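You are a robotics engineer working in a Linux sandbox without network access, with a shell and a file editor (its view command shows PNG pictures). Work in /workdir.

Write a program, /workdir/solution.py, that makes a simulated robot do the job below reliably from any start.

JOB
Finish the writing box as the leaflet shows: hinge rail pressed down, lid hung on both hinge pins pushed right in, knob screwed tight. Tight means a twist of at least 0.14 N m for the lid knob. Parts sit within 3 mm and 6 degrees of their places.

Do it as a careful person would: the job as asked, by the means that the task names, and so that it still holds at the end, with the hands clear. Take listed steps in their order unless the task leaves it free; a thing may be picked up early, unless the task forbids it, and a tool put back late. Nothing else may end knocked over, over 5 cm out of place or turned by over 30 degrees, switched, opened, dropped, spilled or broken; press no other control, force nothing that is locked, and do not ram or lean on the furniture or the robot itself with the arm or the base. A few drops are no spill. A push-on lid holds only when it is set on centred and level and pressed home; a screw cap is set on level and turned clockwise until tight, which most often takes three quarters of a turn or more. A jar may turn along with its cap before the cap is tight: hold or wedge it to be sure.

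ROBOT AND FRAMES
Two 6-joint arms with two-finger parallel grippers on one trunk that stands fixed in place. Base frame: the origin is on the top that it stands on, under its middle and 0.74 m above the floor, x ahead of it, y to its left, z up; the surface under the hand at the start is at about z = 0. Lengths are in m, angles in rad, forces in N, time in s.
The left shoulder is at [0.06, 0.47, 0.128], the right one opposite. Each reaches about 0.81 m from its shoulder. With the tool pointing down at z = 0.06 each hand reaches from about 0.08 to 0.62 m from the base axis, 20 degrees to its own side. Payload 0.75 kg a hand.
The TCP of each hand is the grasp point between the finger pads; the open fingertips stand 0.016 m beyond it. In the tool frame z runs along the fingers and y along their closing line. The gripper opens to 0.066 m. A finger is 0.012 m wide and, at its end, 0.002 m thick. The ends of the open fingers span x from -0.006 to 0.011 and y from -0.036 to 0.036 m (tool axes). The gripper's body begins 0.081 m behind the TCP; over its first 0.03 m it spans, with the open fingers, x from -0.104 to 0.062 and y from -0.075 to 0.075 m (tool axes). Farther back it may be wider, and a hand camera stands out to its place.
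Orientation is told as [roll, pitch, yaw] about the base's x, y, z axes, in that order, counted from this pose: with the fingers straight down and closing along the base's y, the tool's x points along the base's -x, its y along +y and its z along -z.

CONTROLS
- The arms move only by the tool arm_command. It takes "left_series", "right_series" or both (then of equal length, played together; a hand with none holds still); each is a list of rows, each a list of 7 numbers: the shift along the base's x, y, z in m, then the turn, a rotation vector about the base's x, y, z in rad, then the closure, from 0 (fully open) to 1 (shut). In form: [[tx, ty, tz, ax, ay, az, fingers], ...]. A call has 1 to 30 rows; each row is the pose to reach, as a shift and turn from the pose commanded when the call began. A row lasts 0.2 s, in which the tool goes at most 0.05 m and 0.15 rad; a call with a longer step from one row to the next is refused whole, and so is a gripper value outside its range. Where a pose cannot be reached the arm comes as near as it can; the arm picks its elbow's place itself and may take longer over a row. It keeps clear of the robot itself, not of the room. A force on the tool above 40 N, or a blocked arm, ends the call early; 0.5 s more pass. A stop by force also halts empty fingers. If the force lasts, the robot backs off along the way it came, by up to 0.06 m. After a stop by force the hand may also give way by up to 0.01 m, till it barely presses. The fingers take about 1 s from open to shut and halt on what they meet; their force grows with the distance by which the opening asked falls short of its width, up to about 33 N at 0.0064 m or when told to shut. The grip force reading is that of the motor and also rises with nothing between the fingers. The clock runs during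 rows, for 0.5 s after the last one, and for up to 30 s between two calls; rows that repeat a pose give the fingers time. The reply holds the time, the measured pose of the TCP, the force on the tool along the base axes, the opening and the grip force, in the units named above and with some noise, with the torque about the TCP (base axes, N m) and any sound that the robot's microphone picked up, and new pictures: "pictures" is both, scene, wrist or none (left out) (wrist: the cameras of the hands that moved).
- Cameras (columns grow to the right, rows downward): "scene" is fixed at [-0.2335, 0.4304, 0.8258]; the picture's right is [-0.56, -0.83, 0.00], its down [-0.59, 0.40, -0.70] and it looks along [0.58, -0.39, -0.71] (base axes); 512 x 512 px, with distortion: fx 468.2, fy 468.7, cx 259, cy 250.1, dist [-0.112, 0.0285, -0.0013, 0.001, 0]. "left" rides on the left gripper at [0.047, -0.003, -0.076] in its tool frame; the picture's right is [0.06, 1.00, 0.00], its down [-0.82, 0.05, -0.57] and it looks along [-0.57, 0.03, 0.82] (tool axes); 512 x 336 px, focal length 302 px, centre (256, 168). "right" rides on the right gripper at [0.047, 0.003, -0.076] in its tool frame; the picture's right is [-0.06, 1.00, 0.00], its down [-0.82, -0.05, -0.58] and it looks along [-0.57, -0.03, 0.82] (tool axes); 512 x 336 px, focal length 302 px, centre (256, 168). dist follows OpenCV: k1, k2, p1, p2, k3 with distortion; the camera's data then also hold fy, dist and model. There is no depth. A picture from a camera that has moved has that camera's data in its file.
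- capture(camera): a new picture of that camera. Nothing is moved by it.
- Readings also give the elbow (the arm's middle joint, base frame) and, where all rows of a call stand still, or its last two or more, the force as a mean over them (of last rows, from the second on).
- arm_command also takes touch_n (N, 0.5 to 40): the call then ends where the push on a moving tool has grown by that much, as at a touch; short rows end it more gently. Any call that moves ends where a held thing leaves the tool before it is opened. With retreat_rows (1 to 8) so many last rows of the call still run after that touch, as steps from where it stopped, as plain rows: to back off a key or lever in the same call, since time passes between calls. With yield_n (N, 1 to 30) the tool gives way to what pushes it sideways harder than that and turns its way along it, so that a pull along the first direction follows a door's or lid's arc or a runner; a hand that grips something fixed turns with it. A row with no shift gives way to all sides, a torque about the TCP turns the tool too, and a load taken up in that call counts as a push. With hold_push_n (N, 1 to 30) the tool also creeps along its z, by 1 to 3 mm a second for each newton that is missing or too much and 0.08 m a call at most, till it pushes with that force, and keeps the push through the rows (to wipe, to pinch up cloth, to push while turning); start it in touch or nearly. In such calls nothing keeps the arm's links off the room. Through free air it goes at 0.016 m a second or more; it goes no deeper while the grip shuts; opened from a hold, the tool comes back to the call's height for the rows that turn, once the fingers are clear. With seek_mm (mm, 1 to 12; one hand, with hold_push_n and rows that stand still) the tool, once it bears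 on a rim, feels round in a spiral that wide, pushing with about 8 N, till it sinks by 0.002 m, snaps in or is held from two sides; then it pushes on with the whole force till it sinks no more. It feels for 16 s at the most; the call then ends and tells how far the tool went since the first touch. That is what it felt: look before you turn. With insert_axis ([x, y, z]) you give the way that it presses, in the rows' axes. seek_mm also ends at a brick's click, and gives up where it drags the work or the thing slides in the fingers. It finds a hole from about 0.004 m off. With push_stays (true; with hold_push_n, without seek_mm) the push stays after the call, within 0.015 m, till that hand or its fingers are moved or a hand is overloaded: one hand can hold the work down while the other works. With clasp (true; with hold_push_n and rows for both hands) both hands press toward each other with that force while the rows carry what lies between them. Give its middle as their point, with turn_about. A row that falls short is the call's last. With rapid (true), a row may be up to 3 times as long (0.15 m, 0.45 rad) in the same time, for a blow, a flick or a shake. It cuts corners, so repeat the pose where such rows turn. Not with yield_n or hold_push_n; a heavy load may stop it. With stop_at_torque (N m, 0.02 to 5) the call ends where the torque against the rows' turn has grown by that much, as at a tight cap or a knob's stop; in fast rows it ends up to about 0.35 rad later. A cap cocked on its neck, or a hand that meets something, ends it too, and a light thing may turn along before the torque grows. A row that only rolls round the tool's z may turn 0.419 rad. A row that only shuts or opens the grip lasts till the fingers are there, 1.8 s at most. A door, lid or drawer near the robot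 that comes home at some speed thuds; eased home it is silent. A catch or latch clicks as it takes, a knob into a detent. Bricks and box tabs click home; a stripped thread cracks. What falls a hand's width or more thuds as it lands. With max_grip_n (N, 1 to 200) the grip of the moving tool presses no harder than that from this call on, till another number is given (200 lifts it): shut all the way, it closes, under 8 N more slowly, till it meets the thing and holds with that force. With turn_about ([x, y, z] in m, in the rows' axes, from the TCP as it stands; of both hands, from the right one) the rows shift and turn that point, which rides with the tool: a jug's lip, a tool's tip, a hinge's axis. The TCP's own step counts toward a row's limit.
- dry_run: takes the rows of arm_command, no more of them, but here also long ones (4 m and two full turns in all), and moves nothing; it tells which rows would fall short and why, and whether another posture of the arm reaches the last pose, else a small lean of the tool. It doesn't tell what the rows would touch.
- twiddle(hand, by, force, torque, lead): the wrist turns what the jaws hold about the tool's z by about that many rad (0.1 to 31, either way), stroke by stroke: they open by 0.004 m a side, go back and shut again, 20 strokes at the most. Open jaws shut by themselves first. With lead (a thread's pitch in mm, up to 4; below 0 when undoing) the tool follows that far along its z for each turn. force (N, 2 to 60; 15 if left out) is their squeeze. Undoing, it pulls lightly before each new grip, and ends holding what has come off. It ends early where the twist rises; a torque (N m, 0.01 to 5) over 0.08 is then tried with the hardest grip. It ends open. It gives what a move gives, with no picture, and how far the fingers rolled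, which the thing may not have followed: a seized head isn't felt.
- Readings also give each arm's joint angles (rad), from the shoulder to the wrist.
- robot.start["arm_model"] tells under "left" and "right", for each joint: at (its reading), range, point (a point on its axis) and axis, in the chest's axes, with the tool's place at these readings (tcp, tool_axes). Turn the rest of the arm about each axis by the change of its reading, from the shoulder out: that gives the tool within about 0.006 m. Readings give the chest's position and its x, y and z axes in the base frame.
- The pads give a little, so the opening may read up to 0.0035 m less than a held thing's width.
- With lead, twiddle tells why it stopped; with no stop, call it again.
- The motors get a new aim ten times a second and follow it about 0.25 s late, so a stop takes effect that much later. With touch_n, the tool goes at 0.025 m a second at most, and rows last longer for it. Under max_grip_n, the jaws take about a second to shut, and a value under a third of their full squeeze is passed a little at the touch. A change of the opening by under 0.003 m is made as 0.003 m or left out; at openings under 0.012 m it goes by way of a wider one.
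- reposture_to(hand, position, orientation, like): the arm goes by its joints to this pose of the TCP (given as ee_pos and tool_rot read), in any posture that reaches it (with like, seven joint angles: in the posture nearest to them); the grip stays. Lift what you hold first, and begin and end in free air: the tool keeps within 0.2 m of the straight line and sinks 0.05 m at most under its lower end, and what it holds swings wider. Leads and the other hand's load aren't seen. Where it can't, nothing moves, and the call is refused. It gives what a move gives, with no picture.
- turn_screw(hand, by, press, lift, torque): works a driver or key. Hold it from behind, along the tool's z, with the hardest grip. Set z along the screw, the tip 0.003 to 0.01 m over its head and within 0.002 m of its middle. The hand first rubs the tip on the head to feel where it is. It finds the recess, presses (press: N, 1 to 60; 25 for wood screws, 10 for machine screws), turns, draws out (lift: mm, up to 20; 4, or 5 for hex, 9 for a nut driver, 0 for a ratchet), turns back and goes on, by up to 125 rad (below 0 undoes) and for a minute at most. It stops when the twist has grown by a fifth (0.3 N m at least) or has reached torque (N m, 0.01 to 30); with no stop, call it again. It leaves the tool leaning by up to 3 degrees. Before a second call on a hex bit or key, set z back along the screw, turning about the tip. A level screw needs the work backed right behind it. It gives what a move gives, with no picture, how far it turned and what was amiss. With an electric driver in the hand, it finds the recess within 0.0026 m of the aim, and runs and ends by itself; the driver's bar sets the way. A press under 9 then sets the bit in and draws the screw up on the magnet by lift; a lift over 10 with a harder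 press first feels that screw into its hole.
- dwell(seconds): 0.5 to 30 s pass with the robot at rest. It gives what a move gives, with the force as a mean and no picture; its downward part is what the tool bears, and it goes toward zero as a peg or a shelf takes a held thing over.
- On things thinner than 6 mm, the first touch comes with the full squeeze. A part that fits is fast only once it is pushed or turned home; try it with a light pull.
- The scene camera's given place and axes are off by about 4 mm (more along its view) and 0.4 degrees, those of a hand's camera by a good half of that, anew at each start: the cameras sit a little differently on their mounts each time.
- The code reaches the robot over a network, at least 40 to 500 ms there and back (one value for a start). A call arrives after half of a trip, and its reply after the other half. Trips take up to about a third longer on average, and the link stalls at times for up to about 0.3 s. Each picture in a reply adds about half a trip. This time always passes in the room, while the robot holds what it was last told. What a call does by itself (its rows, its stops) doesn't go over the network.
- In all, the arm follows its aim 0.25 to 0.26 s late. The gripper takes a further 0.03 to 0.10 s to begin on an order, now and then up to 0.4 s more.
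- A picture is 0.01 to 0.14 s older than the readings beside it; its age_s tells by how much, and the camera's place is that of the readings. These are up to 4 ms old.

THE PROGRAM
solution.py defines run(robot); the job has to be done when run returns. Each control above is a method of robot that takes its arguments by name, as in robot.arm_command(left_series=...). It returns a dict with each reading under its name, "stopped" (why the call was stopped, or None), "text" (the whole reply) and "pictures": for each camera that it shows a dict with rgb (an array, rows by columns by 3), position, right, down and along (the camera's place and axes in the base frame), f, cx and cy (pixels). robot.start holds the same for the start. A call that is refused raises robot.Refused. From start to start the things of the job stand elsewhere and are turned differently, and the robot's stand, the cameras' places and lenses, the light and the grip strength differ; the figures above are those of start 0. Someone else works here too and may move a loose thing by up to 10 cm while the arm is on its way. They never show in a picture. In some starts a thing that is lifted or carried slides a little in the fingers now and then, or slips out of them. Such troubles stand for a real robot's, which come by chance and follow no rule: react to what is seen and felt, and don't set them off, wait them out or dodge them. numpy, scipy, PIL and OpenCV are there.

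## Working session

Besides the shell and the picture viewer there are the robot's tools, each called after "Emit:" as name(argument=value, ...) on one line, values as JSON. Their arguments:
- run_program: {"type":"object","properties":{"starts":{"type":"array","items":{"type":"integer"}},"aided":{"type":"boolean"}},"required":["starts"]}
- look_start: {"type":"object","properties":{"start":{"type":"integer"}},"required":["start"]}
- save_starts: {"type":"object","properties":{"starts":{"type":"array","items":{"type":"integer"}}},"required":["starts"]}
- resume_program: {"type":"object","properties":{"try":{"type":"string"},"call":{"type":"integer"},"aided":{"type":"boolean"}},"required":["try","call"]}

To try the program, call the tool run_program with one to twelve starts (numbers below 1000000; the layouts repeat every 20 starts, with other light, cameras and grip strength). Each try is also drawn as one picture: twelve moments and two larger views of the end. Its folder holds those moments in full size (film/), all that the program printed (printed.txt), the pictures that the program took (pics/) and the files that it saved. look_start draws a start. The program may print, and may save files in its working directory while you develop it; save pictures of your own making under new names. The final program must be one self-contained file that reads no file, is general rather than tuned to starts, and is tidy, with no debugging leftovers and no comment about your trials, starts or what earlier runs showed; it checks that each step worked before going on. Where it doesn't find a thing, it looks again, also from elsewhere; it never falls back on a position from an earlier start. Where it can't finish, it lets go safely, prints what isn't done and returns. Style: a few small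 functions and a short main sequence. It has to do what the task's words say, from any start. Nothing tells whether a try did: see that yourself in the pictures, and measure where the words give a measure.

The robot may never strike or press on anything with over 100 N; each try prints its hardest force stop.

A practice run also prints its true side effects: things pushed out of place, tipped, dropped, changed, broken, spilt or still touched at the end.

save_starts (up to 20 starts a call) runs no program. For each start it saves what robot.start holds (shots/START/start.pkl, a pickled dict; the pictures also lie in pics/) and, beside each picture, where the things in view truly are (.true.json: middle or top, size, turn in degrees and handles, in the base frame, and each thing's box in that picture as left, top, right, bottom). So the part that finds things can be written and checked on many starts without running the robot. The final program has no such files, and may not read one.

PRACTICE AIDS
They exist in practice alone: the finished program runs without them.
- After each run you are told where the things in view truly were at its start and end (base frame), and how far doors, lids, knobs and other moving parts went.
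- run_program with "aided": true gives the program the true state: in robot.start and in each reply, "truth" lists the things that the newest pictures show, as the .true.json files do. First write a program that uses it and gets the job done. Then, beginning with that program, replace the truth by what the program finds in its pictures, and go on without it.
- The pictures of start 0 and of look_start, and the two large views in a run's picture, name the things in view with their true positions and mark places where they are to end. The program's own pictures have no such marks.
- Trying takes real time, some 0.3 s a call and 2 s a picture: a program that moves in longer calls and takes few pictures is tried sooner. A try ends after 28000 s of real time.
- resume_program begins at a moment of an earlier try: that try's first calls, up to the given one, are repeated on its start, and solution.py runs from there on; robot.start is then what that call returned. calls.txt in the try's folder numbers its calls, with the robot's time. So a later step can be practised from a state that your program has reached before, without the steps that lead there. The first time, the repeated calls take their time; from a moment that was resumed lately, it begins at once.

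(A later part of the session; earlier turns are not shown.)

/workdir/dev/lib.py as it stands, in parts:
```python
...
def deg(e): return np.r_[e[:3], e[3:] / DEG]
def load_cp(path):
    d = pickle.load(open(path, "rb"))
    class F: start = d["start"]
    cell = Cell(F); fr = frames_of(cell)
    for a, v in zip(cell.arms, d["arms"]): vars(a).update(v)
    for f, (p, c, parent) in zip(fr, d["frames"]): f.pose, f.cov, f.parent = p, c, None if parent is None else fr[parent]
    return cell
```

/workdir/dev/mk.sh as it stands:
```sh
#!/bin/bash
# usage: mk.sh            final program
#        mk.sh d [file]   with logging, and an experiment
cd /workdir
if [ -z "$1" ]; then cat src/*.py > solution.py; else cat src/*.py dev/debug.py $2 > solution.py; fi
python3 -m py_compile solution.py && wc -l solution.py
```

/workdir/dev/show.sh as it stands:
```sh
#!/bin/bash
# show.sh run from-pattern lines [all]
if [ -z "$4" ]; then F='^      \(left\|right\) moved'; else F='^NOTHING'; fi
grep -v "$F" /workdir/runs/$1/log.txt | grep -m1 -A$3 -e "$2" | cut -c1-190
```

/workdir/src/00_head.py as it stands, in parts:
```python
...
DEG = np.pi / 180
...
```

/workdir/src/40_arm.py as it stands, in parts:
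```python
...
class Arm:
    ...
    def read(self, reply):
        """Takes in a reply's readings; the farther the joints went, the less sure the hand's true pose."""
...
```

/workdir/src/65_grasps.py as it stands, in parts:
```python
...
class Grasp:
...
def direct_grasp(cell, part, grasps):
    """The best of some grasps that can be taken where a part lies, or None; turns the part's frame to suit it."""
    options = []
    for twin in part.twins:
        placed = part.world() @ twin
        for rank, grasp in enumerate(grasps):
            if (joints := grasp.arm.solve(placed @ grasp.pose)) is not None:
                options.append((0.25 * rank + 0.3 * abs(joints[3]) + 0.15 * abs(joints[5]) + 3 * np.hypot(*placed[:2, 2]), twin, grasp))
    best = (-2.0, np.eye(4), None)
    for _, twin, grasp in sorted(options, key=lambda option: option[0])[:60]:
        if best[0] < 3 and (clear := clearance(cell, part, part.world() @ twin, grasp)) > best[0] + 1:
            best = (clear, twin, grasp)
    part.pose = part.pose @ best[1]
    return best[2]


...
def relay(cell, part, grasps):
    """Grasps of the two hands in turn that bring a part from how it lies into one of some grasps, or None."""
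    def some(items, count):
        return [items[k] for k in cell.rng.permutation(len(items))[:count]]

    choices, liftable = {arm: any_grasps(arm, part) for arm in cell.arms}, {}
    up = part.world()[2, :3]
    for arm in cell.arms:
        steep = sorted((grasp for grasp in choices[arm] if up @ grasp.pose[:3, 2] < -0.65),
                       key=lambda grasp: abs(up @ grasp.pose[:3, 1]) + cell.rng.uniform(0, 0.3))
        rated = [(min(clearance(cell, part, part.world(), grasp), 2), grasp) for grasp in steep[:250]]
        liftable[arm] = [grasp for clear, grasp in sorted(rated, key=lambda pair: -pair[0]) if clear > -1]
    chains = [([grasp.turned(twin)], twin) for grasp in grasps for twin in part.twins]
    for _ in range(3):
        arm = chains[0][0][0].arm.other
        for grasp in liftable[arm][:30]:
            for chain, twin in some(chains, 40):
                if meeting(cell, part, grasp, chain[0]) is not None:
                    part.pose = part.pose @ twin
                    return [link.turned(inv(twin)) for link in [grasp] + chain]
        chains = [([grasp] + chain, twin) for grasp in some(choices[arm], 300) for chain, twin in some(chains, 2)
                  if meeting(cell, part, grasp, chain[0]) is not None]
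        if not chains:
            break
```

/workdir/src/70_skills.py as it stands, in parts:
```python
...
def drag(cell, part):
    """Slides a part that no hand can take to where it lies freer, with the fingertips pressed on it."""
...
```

```bash
cd /workdir; python3 - <<'EOF'
def sub(path, old, new, count=1):
    s = open(path).read()
    assert old in s, (path, old)
    open(path, "w").write(s.replace(old, new, count))
p = "src/65_grasps.py"
sub(p, '''                options.append((0.25 * rank + 0.3 * abs(joints[3]) + 0.15 * abs(joints[5]) + 3 * np.hypot(*placed[:2, 2]), twin, grasp))
''', '''                askew = np.hypot(*placed[:2, 2]) + max(abs((placed @ grasp.pose)[2, 1]) - 0.2, 0) * 3
                options.append((0.25 * rank + 0.3 * abs(joints[3]) + 0.15 * abs(joints[5]) + 3 * askew, twin, grasp))
''')
sub(p, "liftable[arm][:30]", "liftable[arm][:60]")
sub(p, "some(choices[arm], 300) for chain, twin in some(chains, 2)", "some(choices[arm], 500) for chain, twin in some(chains, 4)")
EOF
(python3 dev/t34.py 5 6 7 > /tmp/o1 2>&1 & python3 dev/t34.py 6 6 6 > /tmp/o2 2>&1; wait); cat /tmp/o1 /tmp/o2; dev/mk.sh d
```

```text
5 knob (-30, 180, 20) t 15 clear 9.7
       left 25.5 tcp [-13.  -3.  14.] z [0.97 0.26 0.  ] y [ 0.26 -0.97  0.  ] lean 18
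       right 16 tcp [ -0.   0. -11.] z [-0.   -0.26  0.97] y [-1.  0.  0.] angle 94
       left 25.5 tcp [ 0.  0. 22.] z [ 0.   -0.77 -0.64] y [1. 0. 0.] angle 115
6 knob (-30, 180, 20) t 13 clear 6.8
       left 16 tcp [-10.  -6.  -5.] z [0.61 0.35 0.71] y [-0.5   0.87  0.  ] lean 45
       right 25.5 tcp [ 8.  5. 15.] z [-0.75 -0.43  0.5 ] y [ 0.5  -0.87 -0.  ] angle 105
       left 25.5 tcp [ 0.  0. 22.] z [ 0.12 -0.32 -0.94] y [0.94 0.34 0.  ] angle 115
7 knob (-30, 180, 140) t 3 clear 1.0
       left 25.5 tcp [ 0.  0. 22.] z [ 0.   -0.64 -0.77] y [1. 0. 0.] lean 32
6 knob (-30, 180, 20) t 12 clear 6.8
       left 16 tcp [-10.  -6.  -5.] z [0.61 0.35 0.71] y [-0.5   0.87  0.  ] lean 45
       right 25.5 tcp [ 8.  5. 15.] z [-0.75 -0.43  0.5 ] y [ 0.5  -0.87 -0.  ] angle 105
       left 25.5 tcp [ 0.  0. 22.] z [ 0.12 -0.32 -0.94] y [0.94 0.34 0.  ] angle 115
6 knob (-30, 180, 20) t 13 clear 6.8
       left 16 tcp [-10.  -6.  -5.] z [0.61 0.35 0.71] y [-0.5   0.87  0.  ] lean 45
       right 25.5 tcp [ 8.  5. 15.] z [-0.75 -0.43  0.5 ] y [ 0.5  -0.87 -0.  ] angle 105
       left 25.5 tcp [ 0.  0. 22.] z [ 0.12 -0.32 -0.94] y [0.94 0.34 0.  ] angle 115
6 knob (-30, 180, 20) t 13 clear 6.8
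       left 16 tcp [-10.  -6.  -5.] z [0.61 0.35 0.71] y [-0.5   0.87  0.  ] lean 45
       right 25.5 tcp [ 8.  5. 15.] z [-0.75 -0.43  0.5 ] y [ 0.5  -0.87 -0.  ] angle 105
       left 25.5 tcp [ 0.  0. 22.] z [ 0.12 -0.32 -0.94] y [0.94 0.34 0.  ] angle 115
1807 solution.py
```

Emit:
run_program(starts=[7,9,0,2,5,18], aided=true)

```text
start 7: the program ran to its end; ended at 1107 s after 511 calls; force stops 0; side effects: none; picture: runs/028_start7/film.png
truly, at the start (base frame, m): box partition middle [0.305, 0.3, 0.039], turned -90.0 degrees; box lid middle [0.312, -0.315, 0.029], turned -171.0 degrees; pen rest middle [0.46, 0.312, 0.031], turned -90.0 degrees; hinge pin middle [0.4, 0.209, 0.033], turned 0.0 degrees; hinge pin middle [0.46, 0.199, 0.033], turned 180.0 degrees; hinge rail middle [0.452, -0.24, 0.037], turned -90.0 degrees; lid knob middle [0.289, 0.235, 0.027], turned -144.0 degrees; plywood writing box middle [0.325, 0.01, 0.044], turned -90.0 degrees; hinged box board middle [0.37, 0.01, 0.018], turned -90.0 degrees
truly, at the end (base frame, m): box lid middle [0.303, 0.01, 0.067], turned -90.0 degrees; pen rest middle [0.372, 0.01, 0.082], turned -90.0 degrees; hinge pin middle [0.349, -0.068, 0.079], turned 1.0 degrees; hinge rail middle [0.364, 0.01, 0.075], turned -90.0 degrees; lid knob middle [0.299, 0.01, 0.086], turned -173.0 degrees; plywood writing box middle [0.325, 0.01, 0.044], turned -90.0 degrees; hinged box board middle [0.37, 0.01, 0.018], turned -90.0 degrees; writing box leaflet middle [0.666, -0.036, 0.133], turned -91.0 degrees
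trouble: the right arm stopped: stopped in row 5 (right hand): the held thing left the tool; the commanded pose is now the measured one

start 9: the program ran to its end; ended at 1056 s after 492 calls; force stops 0; side effects: none; picture: runs/028_start9/film.png
truly, at the start (base frame, m): box partition middle [0.305, 0.35, 0.039], turned -90.0 degrees; box lid middle [0.324, -0.19, 0.037], turned -90.0 degrees; pen rest middle [0.46, 0.362, 0.031], turned -90.0 degrees; hinge pin middle [0.4, 0.259, 0.033], turned 0.0 degrees; hinge pin middle [0.46, 0.249, 0.033], turned 180.0 degrees; hinge rail middle [0.452, -0.19, 0.037], turned -90.0 degrees; lid knob middle [0.314, 0.216, 0.027], turned -21.0 degrees; plywood writing box middle [0.325, 0.06, 0.044], turned -90.0 degrees; hinged box board middle [0.37, 0.06, 0.018], turned -90.0 degrees
truly, at the end (base frame, m): box lid middle [0.304, 0.061, 0.067], turned -90.0 degrees; pen rest middle [0.373, 0.06, 0.082], turned -90.0 degrees; hinge pin middle [0.349, -0.016, 0.079], turned 180.0 degrees; hinge rail middle [0.365, 0.061, 0.075], turned -90.0 degrees; lid knob middle [0.299, 0.061, 0.086], turned -31.0 degrees; plywood writing box middle [0.326, 0.061, 0.044], turned -90.0 degrees; hinged box board middle [0.37, 0.06, 0.018], turned -90.0 degrees; writing box leaflet middle [0.66, 0.001, 0.133], turned -86.0 degrees

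start 0: the program ran to its end; ended at 1311 s after 564 calls; force stops 0; side effects: none; picture: runs/028_start0/film.png
truly, at the start (base frame, m): box partition middle [0.255, 0.25, 0.039], turned -90.0 degrees; box lid middle [0.272, -0.307, 0.037], turned 86.0 degrees; pen rest middle [0.41, 0.262, 0.031], turned -90.0 degrees; hinge pin middle [0.35, 0.159, 0.033], turned 0.0 degrees; hinge pin middle [0.41, 0.149, 0.033], turned 180.0 degrees; hinge rail middle [0.402, -0.29, 0.037], turned -90.0 degrees; lid knob middle [0.28, 0.206, 0.027], turned -20.0 degrees
truly, at the end (base frame, m): box lid middle [0.255, -0.041, 0.067], turned -90.0 degrees; pen rest middle [0.322, -0.04, 0.082], turned -90.0 degrees; hinge pin middle [0.299, 0.037, 0.079], turned 1.0 degrees; hinge pin middle [0.299, -0.117, 0.079], turned 179.0 degrees; hinge rail middle [0.315, -0.04, 0.075], turned -90.0 degrees; lid knob middle [0.25, -0.04, 0.086], turned -25.0 degrees; plywood writing box middle [0.275, -0.04, 0.044], turned -90.0 degrees; hinged box board middle [0.32, -0.04, 0.018], turned -90.0 degrees; writing box leaflet middle [0.612, 0.032, 0.133], turned -92.0 degrees
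trouble: the lid is not where it was
trouble: the knob does not sit right

start 2: the program ran to its end; ended at 1261 s after 593 calls; force stops 0; side effects: none; picture: runs/028_start2/film.png
truly, at the start (base frame, m): box partition middle [0.255, 0.25, 0.039], turned -90.0 degrees; box lid middle [0.24, -0.354, 0.035], turned 41.0 degrees; pen rest middle [0.41, 0.262, 0.031], turned -90.0 degrees; hinge pin middle [0.35, 0.159, 0.033], turned 0.0 degrees; hinge pin middle [0.41, 0.149, 0.033], turned 180.0 degrees; hinge rail middle [0.402, -0.29, 0.037], turned -90.0 degrees; lid knob middle [0.286, 0.11, 0.027], turned 60.0 degrees; plywood writing box middle [0.275, -0.04, 0.044], turned -90.0 degrees; hinged box board middle [0.32, -0.04, 0.018], turned -90.0 degrees; writing box leaflet middle [0.598, -0.043, 0.133], turned -89.0 degrees
truly, at the end (base frame, m): box lid middle [0.254, -0.04, 0.067], turned -90.0 degrees; pen rest middle [0.323, -0.04, 0.082], turned -90.0 degrees; hinge pin middle [0.298, 0.037, 0.079], turned 0.0 degrees; hinge pin middle [0.299, -0.117, 0.079], turned 179.0 degrees; hinge rail middle [0.315, -0.04, 0.075], turned -90.0 degrees; lid knob middle [0.249, -0.04, 0.086], turned 51.0 degrees; plywood writing box middle [0.275, -0.04, 0.044], turned -90.0 degrees; hinged box board middle [0.32, -0.04, 0.018], turned -90.0 degrees

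start 5: the program ran to its end; ended at 360 s after 215 calls; force stops 0; side effects: none; picture: runs/028_start5/film.png
truly, at the start (base frame, m): box partition middle [0.205, 0.3, 0.039], turned -90.0 degrees; box lid middle [0.224, -0.24, 0.037], turned -90.0 degrees; pen rest middle [0.36, 0.312, 0.031], turned -90.0 degrees; hinge pin middle [0.3, 0.209, 0.033], turned 0.0 degrees; hinge pin middle [0.36, 0.199, 0.033], turned 180.0 degrees; hinge rail middle [0.352, -0.24, 0.037], turned -90.0 degrees; lid knob middle [0.195, 0.133, 0.027], turned -90.0 degrees
truly, at the end (base frame, m): box partition middle [0.23, 0.023, 0.045], turned -92.0 degrees; box lid middle [0.225, -0.257, 0.037], turned -91.0 degrees; pen rest middle [0.365, 0.295, 0.031], turned -90.0 degrees; hinge pin middle [0.305, 0.192, 0.033], turned 0.0 degrees; hinge pin middle [0.365, 0.182, 0.033], turned 180.0 degrees; hinge rail middle [0.354, -0.257, 0.037], turned -90.0 degrees; lid knob middle [0.2, 0.117, 0.027], turned -91.0 degrees; plywood writing box middle [0.229, -0.007, 0.047], turned -92.0 degrees; hinged box board middle [0.274, -0.007, 0.018], turned -90.0 degrees; writing box leaflet middle [0.548, -0.027, 0.133], turned -90.0 degrees
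trouble: the partition is not where it was
trouble: the partition does not sit right
trouble: the partition does not sit right
trouble: the partition does not sit right
trouble: the partition does not sit right
trouble: the partition does not sit right
trouble: the partition does not sit right
Stopped because the partition does not sit right. Not done: partition, hinge rail, lid, left pin, right pin, knob, pen rest

start 18: the program ran to its end; ended at 1255 s after 598 calls; force stops 0; side effects: none; picture: runs/028_start18/film.png
truly, at the start (base frame, m): box partition middle [0.305, 0.3, 0.039], turned -90.0 degrees; box lid middle [0.312, -0.226, 0.03], turned -174.0 degrees; pen rest middle [0.46, 0.312, 0.031], turned -90.0 degrees; hinge pin middle [0.4, 0.209, 0.033], turned 0.0 degrees; hinge pin middle [0.46, 0.199, 0.033], turned 180.0 degrees; hinge rail middle [0.452, -0.24, 0.037], turned -90.0 degrees; lid knob middle [0.359, 0.223, 0.027], turned -11.0 degrees
truly, at the end (base frame, m): box lid middle [0.304, 0.011, 0.067], turned -90.0 degrees; pen rest middle [0.372, 0.01, 0.082], turned -90.0 degrees; hinge pin middle [0.349, -0.066, 0.079], turned 180.0 degrees; hinge rail middle [0.365, 0.011, 0.075], turned -90.0 degrees; lid knob middle [0.299, 0.011, 0.086], turned -27.0 degrees; plywood writing box middle [0.325, 0.011, 0.044], turned -90.0 degrees; hinged box board middle [0.37, 0.01, 0.018], turned -90.0 degrees; writing box leaflet middle [0.659, 0.037, 0.133], turned -94.0 degrees
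trouble: the knob is not where it was
```

```bash
cd /workdir; dev/show.sh 028_start5 "board" 75 all
```

```text
      left moved [2.41 2.83 3.39 0.79 0.21 0.2 ] board:512/545 box:186/197 partition:100/112 left pin:25/30 right pin:23/27 pen rest:72/91
  look 2 call 9 t 1.2 box [ 0.08 -0.25 -0.1 ]
      left moved [ 0.22 -2.26 -3.01 -0.28  0.23 -0.25] board:510/539 box:205/220 partition:98/98 left pin:23/29 right pin:23/27 pen rest:65/66
  look 3 call 10 t 1.4 box [-0.09  0.07 -0.2 ]
      right moved [-3.29 -6.78  4.96 -1.42  1.53 -3.05] board:270/417 box:127/162 hinge rail:219/243
  look 4 call 16 t 1.4 box [-0.25  0.03 -0.24]
      right moved [ 3.95 -1.73 -4.92  0.   -0.11 -0.05] board:296/430 box:115/119 hinge rail:225/247
board [270.83   7.27  -0.     0.     0.     0.02] [270.  10.   0.]
search lid
  look 5 call 17 t 0.8 box [-0.23  0.02 -0.28]
      right moved [-0.06  0.08 -0.01 -0.01 -0.02 -0.  ] board:299/431 box:117/123 hinge rail:223/243
  recognise 6 lid ['right'] t 6 q 0.94 [  -1.74 -250.11   35.05   -0.15    0.03   -0.07] est-true [-0.9 -0.1 -0.8] yaw -90.0 tilt 0
close_views lid
  look 7 call 19 t 1.2 box [-0.08  0.66 -0.16]
      right moved [ 2.61 -1.69  0.26  0.26  0.43  0.21] board:291/462 box:202/210 hinge rail:168/184
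  look 8 call 21 t 1.2 box [-0.    0.44 -0.02]
      right moved [ 0.89  0.84  1.   -0.23  0.19 -0.14] board:436/613 box:236/250 hinge rail:146/165
  recognise 9 lid ['right', 'right'] t 20 q 0.92 [  -1.89 -250.37   35.75   -0.16    0.07    0.03] est-true [-1.1 -0.4 -0.1] yaw -90.0 tilt 0
search knob
  look 10 call 23 t 3.6 box [-0.09 -0.08 -0.14]
      left moved [ 0.15 -0.18  0.34 -0.05 -0.17 -0.04] board:517/546 box:211/233 partition:100/100 left pin:23/29 right pin:24/27 pen rest:67/68
  recognise 11 knob ['left'] t 7 q 0.68 [-78.3  114.8   15.65   7.3   38.73 147.55] est-true [-0.9 -2.9 -0.9] yaw -90.0 tilt 0
close_views knob
  look 12 call 25 t 1.5 box [-0.31 -0.14 -0.02]
      left moved [-0.21 -0.83  0.16  0.08  0.03 -0.22] board:212/260 box:490/645 left pin:2/2
  look 13 call 27 t 1.2 box [ 0.12 -0.82  0.24]
      left moved [ 0.34 -0.56  0.48 -0.06  0.1   0.15] board:196/210 box:275/338 left pin:26/28
  recognise 14 knob ['left', 'left'] t 15 q 0.88 [-75.1  122.79  14.72   0.64  -1.   121.25] est-true [-0.1 -0.4 -0.3] yaw -90.0 tilt 0
checkpoint fit_partition_partition call 28
========= fit_partition partition clock 66.7
direct_grasp partition
  direct_grasp -> [0] 6
take partition
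  look 15 call 30 t 0.8 box [ 0.12 -0.82  0.24]
      left moved [-0.14  0.02 -1.13 -0.   -0.06 -0.13] board:506/551 partition:151/153 left pin:25/28 right pin:25/27 pen rest:209/214
      partition moved [-0.13  0.13 -0.04 -0.1  -0.15 -0.05] at [-64.02 291.23  17.94  -0.1   -0.15  -0.29] est-true [-0.2  0.2 -0. ] yaw -90.0 tilt 0
  look 16 call 33 t 0.5 box [ 0.12 -0.82  0.24]
      left moved [ 0.4  -0.09 -0.06  0.04  0.06 -0.06] board:228/249 partition:174/177 pen rest:193/194
      partition moved [ 0.08  0.06 -0.06  0.14 -0.01  0.05] at [-63.94 291.28  17.89   0.04  -0.16  -0.24] est-true [-0.1  0.2 -0.1] yaw -90.0 tilt 0
  take -> left opening 4.8 F [ 0.35 -0.82 -0.57] off [-0.45  0.41 -0.13 -0.04 -0.03 -0.02]
carry left partition
watch right
  look 17 call 45 t 2.0 box [ 0.23 -1.14  0.28]
      left moved [-9.85 17.07 -5.57 -2.21 -0.4   3.18] board:5/39 box:305/451 partition:61/152 knob:3/52
      right moved [ 4.42 11.02 15.16 -2.21 -0.82  2.96] board:113/237 box:371/563 partition:62/91 left pin:1/15 right pin:8/15 pen rest:26/60
      partition moved [-3.44 -1.21  0.93 -1.72  3.85 -0.71] at [-56.29  45.77  82.74  -3.91   3.4    1.47] est-true [-15.1  17.8   6.7] yaw -91.0 tilt 6
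      REFIT partition at [-47.28  45.9   82.09  -4.1    3.53   1.45] est-true [-6. 18.  6.] yaw -91.0 tilt 6 [0.57, 0.59, 0.5, 0.58, 0.43, 0.21, 0.41, 0.34, 0.28, 0.37, 0.46, 0.61]
align left partition 0.4
  look 18 call 60 t 1.6 box [-0.12 -0.31  0.33]
      left moved [ 4.02 -0.28  2.94  0.68  1.35 -0.22] board:12/15 box:264/413 partition:63/149 knob:2/39
      right moved [ 1.23 -0.8  -0.74  0.5   0.61 -0.65] board:173/261 box:360/506 partition:67/114 left pin:14/16 right pin:11/16 pen rest:42/61
      partition moved [-0.83  0.27 -4.13  0.88  1.49 -0.31] at [-42.57  28.88  65.81   1.44   2.74  -0.4 ] est-true [-0.9 15.8  7.8] yaw -92.0 tilt 13
      REFIT partition at [-41.65  28.57  69.92   0.56   1.24  -0.09] est-true [-0.5 15.8 11.9] yaw -92.0 tilt 13 [0.49, 0.49, 0.49, 0.5, 0.51, 0.51, 0.3, 0.48, 0.21, 0.36, 0.42, 0.26]
TROUBLE call 60 the partition is not where it was
carry left partition
watch right
  look 19 call 70 t 1.7 box [ 0.12 -1.64 -0.91]
      left moved [ 1.11  0.71  0.23 -0.04  0.31 -1.26] board:12/13 box:215/350 partition:58/131 knob:2/40
      right moved [-5.21 11.65 -6.09  0.42  0.37 -0.73] board:155/164 box:461/573 partition:30/133 right pin:8/11 pen rest:25/36
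      partition moved [-3.29 -0.9  -4.67 -1.16  0.47  0.2 ] at [-46.33  30.17  83.07  -0.87   0.7    0.43] est-true [-2.5 15.6  8.1] yaw -91.0 tilt 12
      REFIT partition at [-45.82  30.71  77.68  -1.03   0.38   0.75] est-true [-2.1 16.2  2.7] yaw -91.0 tilt 12 [0.53, 0.54, 0.52, 0.31, 0.48, 0.52, 0.25, 0.32, 0.26, 0.26, 0.25, 0.16]
align left partition 0.4
  look 20 call 85 t 1.3 box [ 0.37 -1.89 -1.24]
      left moved [-0.23 -0.08  0.12  0.   -0.02 -0.29] board:14/15 box:213/330 partition:86/139 knob:3/39
      right moved [-0.16  0.01 -0.06 -0.04  0.08 -0.17] board:226/237 box:461/548 partition:60/124 left pin:4/4 right pin:7/11 pen rest:44/57
      partition moved [-1.59  0.23 -2.94 -0.09  2.65  0.22] at [-45.31  30.94  63.41   0.06   2.56   0.37] est-true [-3.3 16.  -0.6] yaw -92.0 tilt 12
      REFIT partition at [-45.44  34.23  63.68   4.45   2.63   0.58] est-true [-3.4 17.7 -0.4] yaw -92.0 tilt 12 [0.55, 0.56, 0.54, 0.55, 0.55, 0.61, 0.5, 0.33, 0.55, 0.5, 0.41, 0.37]
  look 21 call 98 t 1.2 box [ 0.5  -1.89 -1.38]
      left moved [ 0.5   0.51 -0.08  0.26  0.05 -0.16] board:12/13 box:212/331 partition:93/133 knob:3/43
      right moved [ 0.11  0.07  0.06 -0.    0.07 -0.01] board:223/237 box:463/544 partition:61/131 left pin:1/1 right pin:10/12 pen rest:44/55
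      partition moved [-1.13 -0.24 -2.04 -0.21  1.79 -0.15] at [-46.11  29.77  64.84  -0.03   1.71  -0.07] est-true [-3.3 18.  -2.2] yaw -93.0 tilt 8
      REFIT partition at [-46.06  29.84  64.79   0.07   1.68  -0.06] est-true [-3.2 18.  -2.2] yaw -93.0 tilt 8 [0.58, 0.58, 0.59, 0.55, 0.33, 0.61, 0.51, 0.56, 0.44, 0.56, 0.5, 0.6]
  look 22 call 111 t 1.2 box [ 0.52 -2.02 -1.34]
      left moved [ 0.12 -0.22 -0.02 -0.06 -0.05 -0.15] board:10/12 box:211/304 partition:92/126 knob:2/43
      right moved [ 0.08 -0.2  -0.03  0.1  -0.09 -0.01] board:213/231 box:476/546 partition:76/131 right pin:9/12 pen rest:41/51
      partition moved [-1.68  0.23 -1.05  0.27  2.49 -0.03] at [-46.18  29.92  66.33   0.09   2.45   0.08] est-true [-4.1 17.9 -2.7] yaw -92.0 tilt 6
```

```bash
cd /workdir; for s in 7 9 0 2 18; do echo "#### $s"; grep "recognise\|TROUBLE\|REFIT\|relay\|drag" runs/028_start$s/log.txt | cut -c1-230; done
```

```text
#### 7
  recognise 6 lid ['right'] t 9 q 0.93 [ -49.93 -366.67   11.9    15.99   13.37  -79.28] est-true [ 0.3  0.  -1.4] yaw -171.0 tilt 19
  recognise 9 lid ['right', 'right'] t 17 q 0.93 [ -50.84 -365.88   12.58   16.05   12.75  -79.62] est-true [-0.5  1.  -1. ] yaw -171.0 tilt 19
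  recognise 11 knob ['left'] t 9 q 0.79 [ -78.96  224.2    18.26    9.01   -6.63 -143.46] est-true [ 0.4 -0.2  3.1] yaw -144.0 tilt 0
  recognise 14 knob ['left', 'left'] t 13 q 0.88 [-81.65 224.36  14.53  -0.53   2.84  31.93] est-true [-0.1 -0.4 -0.5] yaw -144.0 tilt 0
TROUBLE call 144 the right arm stopped: stopped in row 5 (right hand): the held thing left the tool; the commanded pose is now the measured one
  recognise 34 lid ['left', 'left'] t 9 q 0.86 [-32.52  -0.59  64.87  -0.11   0.01  -0.55] est-true [ 0.3 -0.2 -1. ] yaw -91.0 tilt 0
  recognise 37 lid ['left', 'left'] t 9 q 0.88 [-32.61  -0.37  65.07  -0.1    0.06  -0.61] est-true [ 0.2  0.1 -0.8] yaw -91.0 tilt 0
#### 9
  recognise 6 lid ['right'] t 10 q 0.94 [  -1.46 -250.18   35.01   -0.35   -0.03   -0.03] est-true [-0.7 -0.1 -0.9] yaw -90.0 tilt 0
  recognise 9 lid ['right', 'right'] t 21 q 0.94 [  -1.91 -250.51   35.62   -0.17   -0.13    0.08] est-true [-1.1 -0.6 -0.4] yaw -90.0 tilt 0
  recognise 11 knob ['left'] t 7 q 0.71 [-56.17 150.37  22.44 -24.32   3.38  44.03] est-true [-1.4 -0.9  6.4] yaw -21.0 tilt 0
  recognise 14 knob ['left', 'left'] t 16 q 0.90 [-56.28 155.99  14.74   1.82   0.59  17.83] est-true [-0.1 -0.4 -0.3] yaw -21.0 tilt 0
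      REFIT partition at [-40.61  29.11  83.8    1.5    3.78   1.76] est-true [-0.2 -0.9  0.7] yaw -89.0 tilt 4 [0.7, 0.69, 0.65, 0.65, 0.73, 0.31, 0.56, 0.31, 0.45, 0.59, 0.39, 0.62]
      REFIT partition at [-44.53  28.75  68.13  -0.76  -0.52  -0.14] est-true [0.2 0.  0.1] yaw -91.0 tilt 2 [0.6, 0.61, 0.61, 0.61, 0.62, 0.59, 0.62, 0.62, 0.5, 0.53, 0.36, 0.54]
      REFIT partition at [-44.86  29.66  66.31  -0.67   0.07  -0.12] est-true [ 0.1 -0.1  0.3] yaw -91.0 tilt 1 [0.6, 0.6, 0.59, 0.61, 0.64, 0.58, 0.6, 0.53, 0.59, 0.6, 0.4, 0.56]
      REFIT partition at [-46.88  29.29  48.86   0.06   1.37   0.51] est-true [-1.1 -0.8  3.9] yaw -90.0 tilt 3 [0.64, 0.64, 0.57, 0.67, 0.7, 0.69, 0.64, 0.53, 0.7, 0.26, 0.23, 0.3]
      REFIT partition at [-42.41  29.77  63.92  -0.28  -3.18   0.33] est-true [-0.4 -1.2  0.9] yaw -91.0 tilt 4 [0.6, 0.62, 0.63, 0.58, 0.54, 0.61, 0.59, 0.28, 0.59, 0.61, 0.67, 0.32]
      REFIT partition at [-44.9   30.72  66.65   1.3   -0.44   0.02] est-true [ 0.2 -0.8  0.7] yaw -91.0 tilt 1 [0.64, 0.64, 0.59, 0.62, 0.61, 0.59, 0.58, 0.56, 0.43, 0.61, 0.55, 0.38]
      REFIT partition at [-45.38  30.52  66.5   -0.44   0.    -0.15] est-true [-0.2 -0.3  0.5] yaw -91.0 tilt 1 [0.62, 0.62, 0.62, 0.6, 0.63, 0.63, 0.47, 0.61, 0.5, 0.4, 0.44, 0.66]
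      REFIT partition at [-44.61  29.51  67.16   0.28   0.27   0.17] est-true [-0.3 -0.6  0.2] yaw -91.0 tilt 1 [0.61, 0.61, 0.62, 0.59, 0.63, 0.6, 0.62, 0.25, 0.46, 0.57, 0.62, 0.41]
#### 0
  recognise 8 lid ['right'] t 7 q 0.44 [   1.48 -268.61   29.55 -170.91    4.15   -0.66] est-true [ 4.3  0.8 -8.7] yaw 86.0 tilt 0
  recognise 11 lid ['right', 'right'] t 20 q 0.93 [ -93.22 -264.92   35.65   -0.3     0.07  176.01] est-true [-0.1 -1.1 -0.1] yaw 86.0 tilt 0
  recognise 13 knob ['left'] t 8 q 0.79 [-37.09 246.33  17.44   5.72 -11.65 -32.68] est-true [ 0.3 -0.1  2.1] yaw -20.0 tilt 0
  recognise 16 knob ['left', 'left'] t 9 q 0.88 [ -40.25  246.38   14.67   -0.39    1.73 -131.51] est-true [-0.1  0.1 -0.3] yaw -20.0 tilt 0
      REFIT partition at [-45.12  29.74  66.69  -0.05   0.01  -0.05] est-true [ 0.1  0.3 -0.3] yaw -90.0 tilt 1 [0.7, 0.7, 0.71, 0.7, 0.6, 0.55, 0.7, 0.72, 0.7, 0.7, 0.71, 0.63]
      REFIT partition at [-44.91  29.82  21.    -0.06  -0.12   0.07] est-true [-0.9  0.1  0. ] yaw -90.0 tilt 0 [0.69, 0.69, 0.7, 0.7, 0.72, 0.7, 0.49, 0.7, 0.39, 0.62, 0.41, 0.38]
      REFIT partition at [-44.83  29.83  20.97  -0.32  -0.18   0.02] est-true [-0.8  0.2  0. ] yaw -90.0 tilt 0 [0.7, 0.7, 0.69, 0.7, 0.69, 0.69, 0.71, 0.56, 0.64, 0.4, 0.18, 0.25]
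      REFIT lid at [ -92.88 -264.41   35.61   -0.35   -0.06  176.31] est-true [-27.2 -52.5  -0.1] yaw 87.0 tilt 4 [0.04, 0.04, 0.05, 0.04, 0.03, 0.04, 0.05, 0.03, 0.05, 0.04, 0.03, 0.04]
TROUBLE call 156 the lid is not where it was
  recognise 38 lid ['right', 'right'] t 9 q 0.91 [ -65.79 -212.25   38.      4.64    0.16  176.52] est-true [ 0.3  0.1 -0.3] yaw 87.0 tilt 4
  recognise 41 lid ['right', 'right'] t 9 q 0.91 [ -65.65 -212.37   38.22    4.97    0.13  176.56] est-true [ 0.5 -0.  -0.2] yaw 87.0 tilt 4
TROUBLE call 467 the knob does not sit right
#### 2
  recognise 6 lid ['right'] t 9 q 0.52 [ -41.75 -352.8    17.03   16.76    7.88  -47.07] est-true [ 7.8 -7.5 -6.4] yaw 41.0 tilt 11
  recognise 9 lid ['right', 'right'] t 23 q 0.81 [-109.31 -279.07   30.48   -9.54  -11.16  129.76] est-true [-0.5  0.3 -1. ] yaw 41.0 tilt 11
  recognise 11 knob ['left'] t 6 q 0.43 [ -41.53  157.06   24.74  -39.37   87.73 -107.89] est-true [ 1.1 -0.9  0.1] yaw 60.0 tilt 0
  recognise 14 knob ['left', 'left'] t 14 q 0.90 [-33.66 149.49  14.77  -1.78   1.96 148.73] est-true [ 0.2 -0.1 -0.2] yaw 60.0 tilt 0
      REFIT partition at [-45.13  30.47  83.55   0.25   0.3    0.82] est-true [0.1 0.3 0.6] yaw -90.0 tilt 0 [0.68, 0.67, 0.7, 0.73, 0.52, 0.43, 0.37, 0.4, 0.45, 0.49, 0.4, 0.56]
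      REFIT partition at [-44.22  30.56  67.7   -0.05  -0.57  -0.31] est-true [-0.4 -0.8  0.7] yaw -90.0 tilt 0 [0.69, 0.69, 0.69, 0.7, 0.68, 0.69, 0.64, 0.72, 0.56, 0.62, 0.38, 0.46]
      REFIT partition at [-45.63  29.96  67.12   0.51   0.3    0.49] est-true [-0.5 -0.6  0.1] yaw -90.0 tilt 0 [0.69, 0.69, 0.7, 0.69, 0.69, 0.68, 0.69, 0.64, 0.71, 0.55, 0.38, 0.28]
      REFIT partition at [-44.24  29.1   67.09   0.31  -0.19   0.31] est-true [-0.3 -0.6  0.1] yaw -90.0 tilt 1 [0.69, 0.68, 0.68, 0.68, 0.68, 0.66, 0.68, 0.56, 0.69, 0.52, 0.28, 0.25]
      REFIT partition at [-44.26  30.08  63.72   0.24  -0.25  -0.18] est-true [-0.3 -0.6 -0.3] yaw -90.0 tilt 1 [0.67, 0.67, 0.66, 0.66, 0.54, 0.68, 0.59, 0.33, 0.56, 0.63, 0.66, 0.54]
      REFIT partition at [-45.98  29.66  67.38  -1.1    0.32   0.09] est-true [-0.8 -0.6  0.4] yaw -90.0 tilt 2 [0.7, 0.7, 0.7, 0.68, 0.68, 0.53, 0.63, 0.58, 0.42, 0.63, 0.51, 0.38]
      REFIT partition at [-44.68  29.65  67.49   0.03  -0.26   0.34] est-true [ 0.3 -1.1  0.5] yaw -90.0 tilt 1 [0.68, 0.69, 0.68, 0.67, 0.71, 0.69, 0.47, 0.68, 0.49, 0.26, 0.55, 0.65]
      REFIT partition at [-45.42  29.76  67.05   0.13   0.66   0.07] est-true [-0.1 -1.   0.1] yaw -90.0 tilt 1 [0.67, 0.66, 0.68, 0.65, 0.68, 0.66, 0.66, 0.29, 0.54, 0.55, 0.69, 0.48]
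      REFIT lid at [-109.88 -280.04   30.13  -10.    -10.8   129.89] est-true [-0.6 -1.5  0.1] yaw 41.0 tilt 11 [0.69, 0.69, 0.69, 0.7, 0.7, 0.69, 0.7, 0.69, 0.7, 0.69, 0.5, 0.23]
      REFIT lid at [-34.85  -3.77 121.53   1.52  -0.41  -2.33] est-true [-0.8 -3.8 -2.6] yaw -92.0 tilt 1 [0.85, 0.86, 0.86, 0.62, 0.69, 0.71, 0.56, 0.46, 0.61, 0.62, 0.24, 0.42]
#### 18
  recognise 6 lid ['right'] t 10 q 0.94 [ -54.4  -279.13   17.01   12.23   10.06  -83.75] est-true [-1.   0.2 -0.8] yaw -174.0 tilt 15
  recognise 9 lid ['right', 'right'] t 22 q 0.92 [ -54.41 -279.03   17.54   12.1    10.5   -83.92] est-true [-0.8  0.2 -0.1] yaw -174.0 tilt 15
  recognise 11 knob ['left'] t 7 q 0.61 [ -19.19  219.07   22.07   -8.5    35.79 -106.32] est-true [-3.5  1.9  5.3] yaw -11.0 tilt 0
  recognise 14 knob ['left', 'left'] t 14 q 0.89 [ -11.51  212.98   14.81   -2.15    0.57 -151.86] est-true [-0.2 -0.  -0.2] yaw -11.0 tilt 0
      REFIT partition at [-45.4   30.34  67.     0.54  -0.41  -0.09] est-true [-0.5  0.4  0. ] yaw -90.0 tilt 1 [0.69, 0.69, 0.69, 0.69, 0.7, 0.63, 0.67, 0.67, 0.68, 0.67, 0.63, 0.71]
      REFIT partition at [-44.72  29.97  67.09   0.09  -0.22  -0.12] est-true [0.2 0.3 0.1] yaw -90.0 tilt 1 [0.68, 0.68, 0.69, 0.69, 0.67, 0.67, 0.67, 0.68, 0.39, 0.48, 0.39, 0.51]
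      REFIT knob at [-11.42 212.32  14.52   0.39   1.56  27.9 ] est-true [25.8 68.  -0.2] yaw -8.0 tilt 0 [0.05, 0.04, 0.04, 0.05, 0.04, 0.04, 0.05, 0.05, 0.05, 0.07, 0.07, 0.05]
TROUBLE call 439 the knob is not where it was
  recognise 76 knob ['left', 'left'] t 8 q 0.85 [-37.23 145.19  14.52   0.91   0.88 -50.82] est-true [-0.1 -0.1 -0.5] yaw -8.0 tilt 0
  recognise 79 knob ['left', 'left'] t 9 q 0.86 [-37.48 145.04  14.5    2.58   0.81  17.33] est-true [-0.2 -0.5 -0.5] yaw -8.0 tilt 0
```

```bash
cd /workdir; sed -n 28,50p runs/028_start5/calls.txt | cut -c1-250; ls runs/028_start5; ls runs/028_start5/film; cat dev/raw.py; python3 dev/raw.py /tmp/a.png 028_start5:16 028_start5:17 028_start5:18
```

```text
28 66.7 s arm_command
29 77.4 s arm_command
30 77.5 s capture
31 79.8 s arm_command
32 81.7 s arm_command
33 81.9 s capture
34 84.0 s arm_command
35 85.6 s arm_command
36 87.3 s arm_command
37 89.4 s arm_command
38 93.0 s arm_command
39 95.1 s arm_command
40 97.1 s arm_command
41 98.9 s arm_command
42 100.6 s arm_command
43 105.1 s arm_command
44 105.2 s capture
45 105.5 s capture
46 109.6 s arm_command
47 111.3 s arm_command
48 113.0 s arm_command
49 114.6 s arm_command
50 116.3 s arm_command
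L001.pkl
L002.pkl
L003.pkl
L004.pkl
L005.pkl
L006.pkl
L007.pkl
L008.pkl
L009.pkl
L010.pkl
L011.pkl
L012.pkl
L013.pkl
L014.pkl
L015.pkl
L016.pkl
L017.pkl
L018.pkl
L019.pkl
L020.pkl
L021.pkl
L022.pkl
L023.pkl
L024.pkl
L025.pkl
L026.pkl
L027.pkl
L028.pkl
L029.pkl
L030.pkl
L031.pkl
L032.pkl
L033.pkl
L034.pkl
L035.pkl
L036.pkl
L037.pkl
L038.pkl
L039.pkl
L040.pkl
L041.pkl
L042.pkl
L043.pkl
L044.pkl
calls.txt
cp_fit_partition_partition.pkl
film
film.png
log.txt
pics
printed.txt
solution.py
00_0s.png
01_18s.png
02_56s.png
03_84s.png
04_101s.png
05_123s.png
06_158s.png
07_188s.png
08_221s.png
09_260s.png
10_323s.png
11_360s.png
import sys
exec(open('/workdir/dev/lib.py').read())
ims=[];labs=[]
for a in sys.argv[2:]:
    run,n=a.split(':'); 
    cell,views,free=load('/workdir/runs/'+run,int(n))
    for v in views: ims.append(cv2.resize(np.clip(v.rgb[...,::-1],0,255).astype(np.uint8),None,fx=1.5,fy=1.5,interpolation=cv2.INTER_CUBIC)[:504]); labs.append(a+' '+v.frame.name)
sheet(ims,2,sys.argv[1],labs)
```

View /workdir/runs/028_start5/film.png

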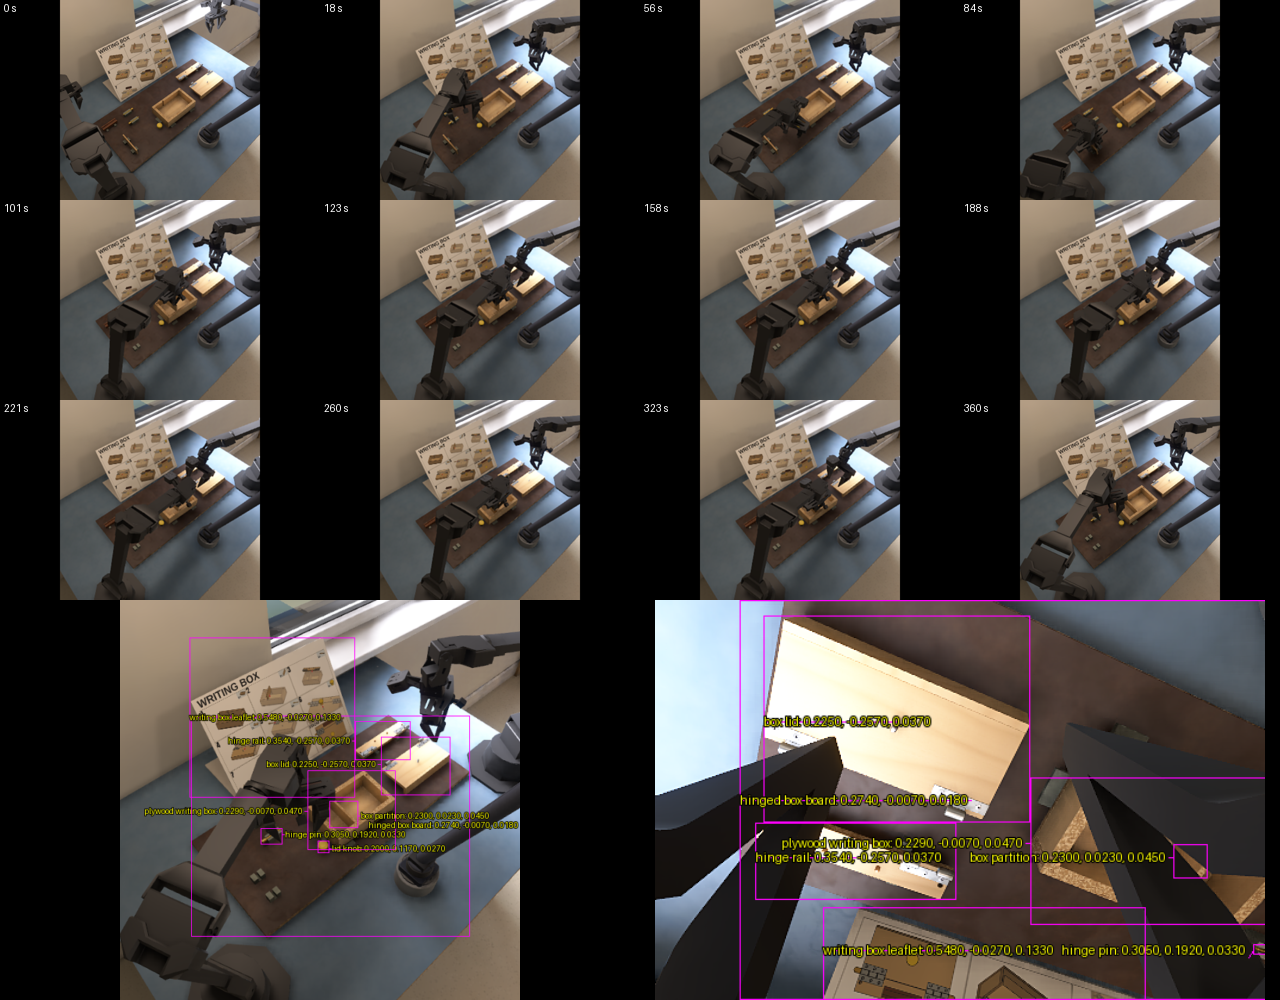

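```bash
cd /workdir; cat > /tmp/e.py <<'EOF'
def run(robot):
    print(robot.start["text"])
    for c in ("scene", "left", "right"):
        r = robot.capture(camera=c)
        cv2.imwrite(f"now_{c}.png", r["pictures"][c]["rgb"][..., ::-1])
    for t in r["truth"]: print(t["name"], t["centre"], t["yaw"], t["tilt"])
EOF
dev/mk.sh d /tmp/e.py
```

```text
1813 solution.py
```

Emit:
resume_program(try="028_start5", call=38, aided=true)

```text
start 5: the program ran to its end; ended at 94 s after 3 calls; force stops 0; side effects: hb divider is still touched; picture: runs/029_start5/film.png
truly, at the start (base frame, m): box partition middle [0.205, 0.3, 0.039], turned -90.0 degrees; box lid middle [0.224, -0.24, 0.037], turned -90.0 degrees; pen rest middle [0.36, 0.312, 0.031], turned -90.0 degrees; hinge pin middle [0.3, 0.209, 0.033], turned 0.0 degrees; hinge pin middle [0.36, 0.199, 0.033], turned 180.0 degrees; hinge rail middle [0.352, -0.24, 0.037], turned -90.0 degrees; lid knob middle [0.195, 0.133, 0.027], turned -90.0 degrees
truly, at the end (base frame, m): box partition middle [0.228, 0.073, 0.089], turned -55.0 degrees; box lid middle [0.224, -0.24, 0.037], turned -90.0 degrees; pen rest middle [0.36, 0.312, 0.031], turned -90.0 degrees; hinge rail middle [0.352, -0.24, 0.037], turned -90.0 degrees; lid knob middle [0.195, 0.133, 0.027], turned -90.0 degrees; plywood writing box middle [0.225, 0.009, 0.044], turned -90.0 degrees; hinged box board middle [0.27, 0.01, 0.018], turned -90.0 degrees; writing box leaflet middle [0.548, -0.027, 0.133], turned -90.0 degrees
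clock: 93.0
left_ee_pos: [0.2048, 0.0511, 0.1086]
left_tool_rot: [0.047, 0.007, 0.133]
left_ft_force: [-6.1, 21.0, -1.5]
left_mean force: [-6.09, 21.68, -0.73]
left_wrist_torque: [0.67, 0.13, 1.13]
left_opening: 0.0129
left_grasp_force: 33.2
left_joint angles: [1.239, 0.367, 0.0, 1.47, -0.002, 1.354, 1.37]
left_elbow: [0.113, 0.316, 0.3871]
right_ee_pos: [0.1697, -0.2052, 0.2311]
right_tool_rot: [0.004, 0.127, 0.49]
right_ft_force: [0.1, 0.5, 0.2]
right_mean force: [0.33, -0.06, -0.17]
right_wrist_torque: [-0.03, 0.01, 0.02]
right_opening: 0.0661
right_grasp_force: 0.1
right_joint angles: [1.122, -0.176, 0.0, 1.761, 0.079, 1.656, 0.634]
right_elbow: [0.063, -0.4641, 0.4339]
left joints allow a turn about the tool's z of: [4.189, -1.745]
chest position: [-0.0, -0.0001, 0.128]
chest axes: [[1.0, 0.0, 0.0], [0.0, 1.0, 0.0], [0.0, 0.0, 1.0]]
box partition [0.228, 0.073, 0.089] -55.0 9
box lid [0.224, -0.24, 0.037] -90.0 0
pen rest [0.36, 0.312, 0.031] -90.0 0
hinge rail [0.352, -0.24, 0.037] -90.0 0
lid knob [0.195, 0.133, 0.027] -90.0 0
plywood writing box [0.225, 0.009, 0.044] -90.0 0
hinged box board [0.27, 0.01, 0.018] -90.0 0
writing box leaflet [0.548, -0.027, 0.133] -90.0 0
```

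```bash
cd /workdir; cat > /tmp/t.py <<'EOF'
exec(open('/workdir/dev/lib.py').read())
np.set_printoptions(precision=1)
for r in sorted(glob.glob('/workdir/runs/028_*')):
    for cp in ('fit_partition_partition','fit_rail_hinge_rail','fit_knob_knob'):
        if not os.path.exists(f'{r}/cp_{cp}.pkl'): continue
        c=load_cp(f'{r}/cp_{cp}.pkl'); a=c.left
        print(r[-8:],cp[:12],'sag',a.drag[:,0]*1000,'play',a.drag[:,1]*1000,'bias',a.bias/DEG,'off',deg(a.offset)[:3],'res',deg(a.residue)[:3])
EOF
python3 /tmp/t.py; for s in 7 9 0 2 18; do grep -A3 "^watch right" runs/028_start$s/log.txt | head -3 | tail -1 | cut -c1-100; done
```

```text
8_start0 fit_partitio sag [ 0.  -0.9  1.8  0.   3.5 -2.5] play [ 4.  10.9  5.6  3.   4.   2.8] bias [ 0.4  0.4 -0.4 -0.5 -1.  -1.9] off [ 1.6 -4.  -0.1] res [ 1.6 -3.9  0. ]
8_start0 fit_rail_hin sag [  5.4  11.3   8.6 -12.1   1.1   5.9] play [ 3.7 14.4  5.7  1.8  2.9  3.7] bias [ 0.5  0.1 -0.2 -0.5 -1.  -1.7] off [ 2.5 -4.9 -0.7] res [ 2.3 -5.6 -0.1]
8_start0 fit_knob_kno sag [-5.5 15.4 11.4  8.5 -3.7 -6.1] play [ 2.7 12.7  7.2  2.2  5.3  3.4] bias [ 0.7 -0.1 -0.  -0.6 -1.  -1.5] off [ 4.  -5.2 -0.7] res [ 4.5 -6.2  0.1]
_start18 fit_partitio sag [ 0.  -1.7  6.3  0.   2.2 -0.3] play [ 4.  11.   5.1  3.   3.1  2.5] bias [ 0.4 -0.7  0.5  1.3 -1.9  0.3] off [-7.3  2.2 -1.6] res [-7.6  2.8 -1.9]
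_start18 fit_rail_hin sag [  5.9   9.4  13.4 -11.3  -3.1   8.4] play [ 3.2 12.5  7.7  2.8  1.2  1.9] bias [ 0.4 -0.4  0.4  1.3 -2.1  0.3] off [-8.4  2.9 -0.7] res [-8.2  2.8 -1.5]
_start18 fit_knob_kno sag [-2.6 15.5  9.  11.5 -6.8 -8.3] play [ 3.  15.   5.3  3.1  1.4  2.6] bias [ 0.3 -0.2  0.1  1.2 -2.1  0.2] off [-9.9  3.5 -0.8] res [-10.2   2.4  -0.7]
8_start2 fit_partitio sag [  0.   12.    0.5   0.    4.1 -13. ] play [ 4.  10.4  5.4  3.   3.   3.8] bias [-1.  -0.8  0.4  5.1 -1.2  1.8] off [-2.7  7.8 -0.4] res [-2.7  7.9 -0.4]
8_start2 fit_rail_hin sag [  4.3  10.2  13.9 -10.8  -3.8   1.7] play [ 2.1 12.4  5.4  1.7  3.6  2.2] bias [-0.8 -0.8  0.3  5.  -1.4  2.1] off [-3.4  8.8 -0.6] res [-3.7  8.9 -0.6]
8_start2 fit_knob_kno sag [-6.3 14.8  6.  14.6 -1.1 -9.8] play [ 3.1 15.1  6.6  1.3  5.2  3. ] bias [-0.9 -0.7 -0.   4.8 -1.1  2.1] off [-4.5  9.5 -1.8] res [-4.1  8.4 -0.4]
8_start5 fit_partitio sag [ 0.   4.1 -0.2  0.  11.   0. ] play [ 4.  11.   5.7  3.   3.9  2.5] bias [-0.2  0.2 -0.2  0.1  0.7 -0.3] off [ 2.2 -1.2  0.3] res [ 2.2 -1.3  0.3]
8_start7 fit_partitio sag [ 0.  -1.3  4.8  0.   1.8 -3.4] play [ 4.  11.1  5.4  3.   3.1  2.9] bias [ 0.5 -0.4  0.1  0.2 -2.6 -2.1] off [-5.3  1.2 -0.5] res [-5.3  1.7 -0.7]
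8_start7 fit_rail_hin sag [ 4.1  8.3 14.2 -9.1 -4.5  4.4] play [ 2.8 12.9  3.2  2.6  1.6  5.2] bias [ 0.6 -0.3  0.1  0.2 -2.7 -2. ] off [-5.4  1.6 -0.3] res [-5.5  1.3 -0.7]
8_start7 fit_knob_kno sag [-1.9 20.2  1.2  6.3  3.2 -2.4] play [ 2.5 13.2  6.5  4.6  2.8  1.3] bias [ 0.6 -0.2 -0.1  0.1 -2.6 -2. ] off [-5.8  1.7 -0.7] res [-6.6  0.7  0.5]
8_start9 fit_partitio sag [ 0.   6.7 -0.   0.  12.2  0. ] play [ 4.  10.7  5.2  3.   3.5  2.5] bias [-1.   0.2 -0.4  7.   0.9  0.9] off [3.  0.6 1.3] res [3.  0.6 1.2]
8_start9 fit_rail_hin sag [ 2.7  5.1 16.1 -4.9 -8.6  2.9] play [ 2.2 12.6  7.5  3.1  2.2  2.7] bias [-1.8 -0.4  0.   6.9  1.   0.2] off [ 2.1 -4.6  0.2] res [ 3.2 -5.6  0.6]
8_start9 fit_knob_kno sag [-4.  15.8  8.3 10.9  1.1 -6.9] play [ 1.2 13.   3.8  1.9  1.8  2.1] bias [-1.9 -0.4 -0.2  6.7  1.3  0.1] off [ 1.1 -5.2 -1.5] res [ 3.1 -6.3  0.1]
      left moved [-0.28 -1.07 -0.45 -0.2  -0.21  0.25] board:14/14 box:380/428 partition:105/159
      left moved [ 5.08 -0.3   1.7  -0.08 -0.37  0.2 ] board:11/12 box:192/214 partition:58/165 knob
      left moved [-0.22 -1.37  1.81 -0.25 -0.1   0.17] board:14/14 box:240/258 partition:102/159
      left moved [-1.2   0.71 -0.25 -0.42 -0.33  0.35] board:12/15 box:256/282 partition:101/171 kno
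      left moved [-0.42 -0.43 -1.28 -0.11 -0.2   0.14] board:15/15 box:275/304 partition:98/154 knob
```

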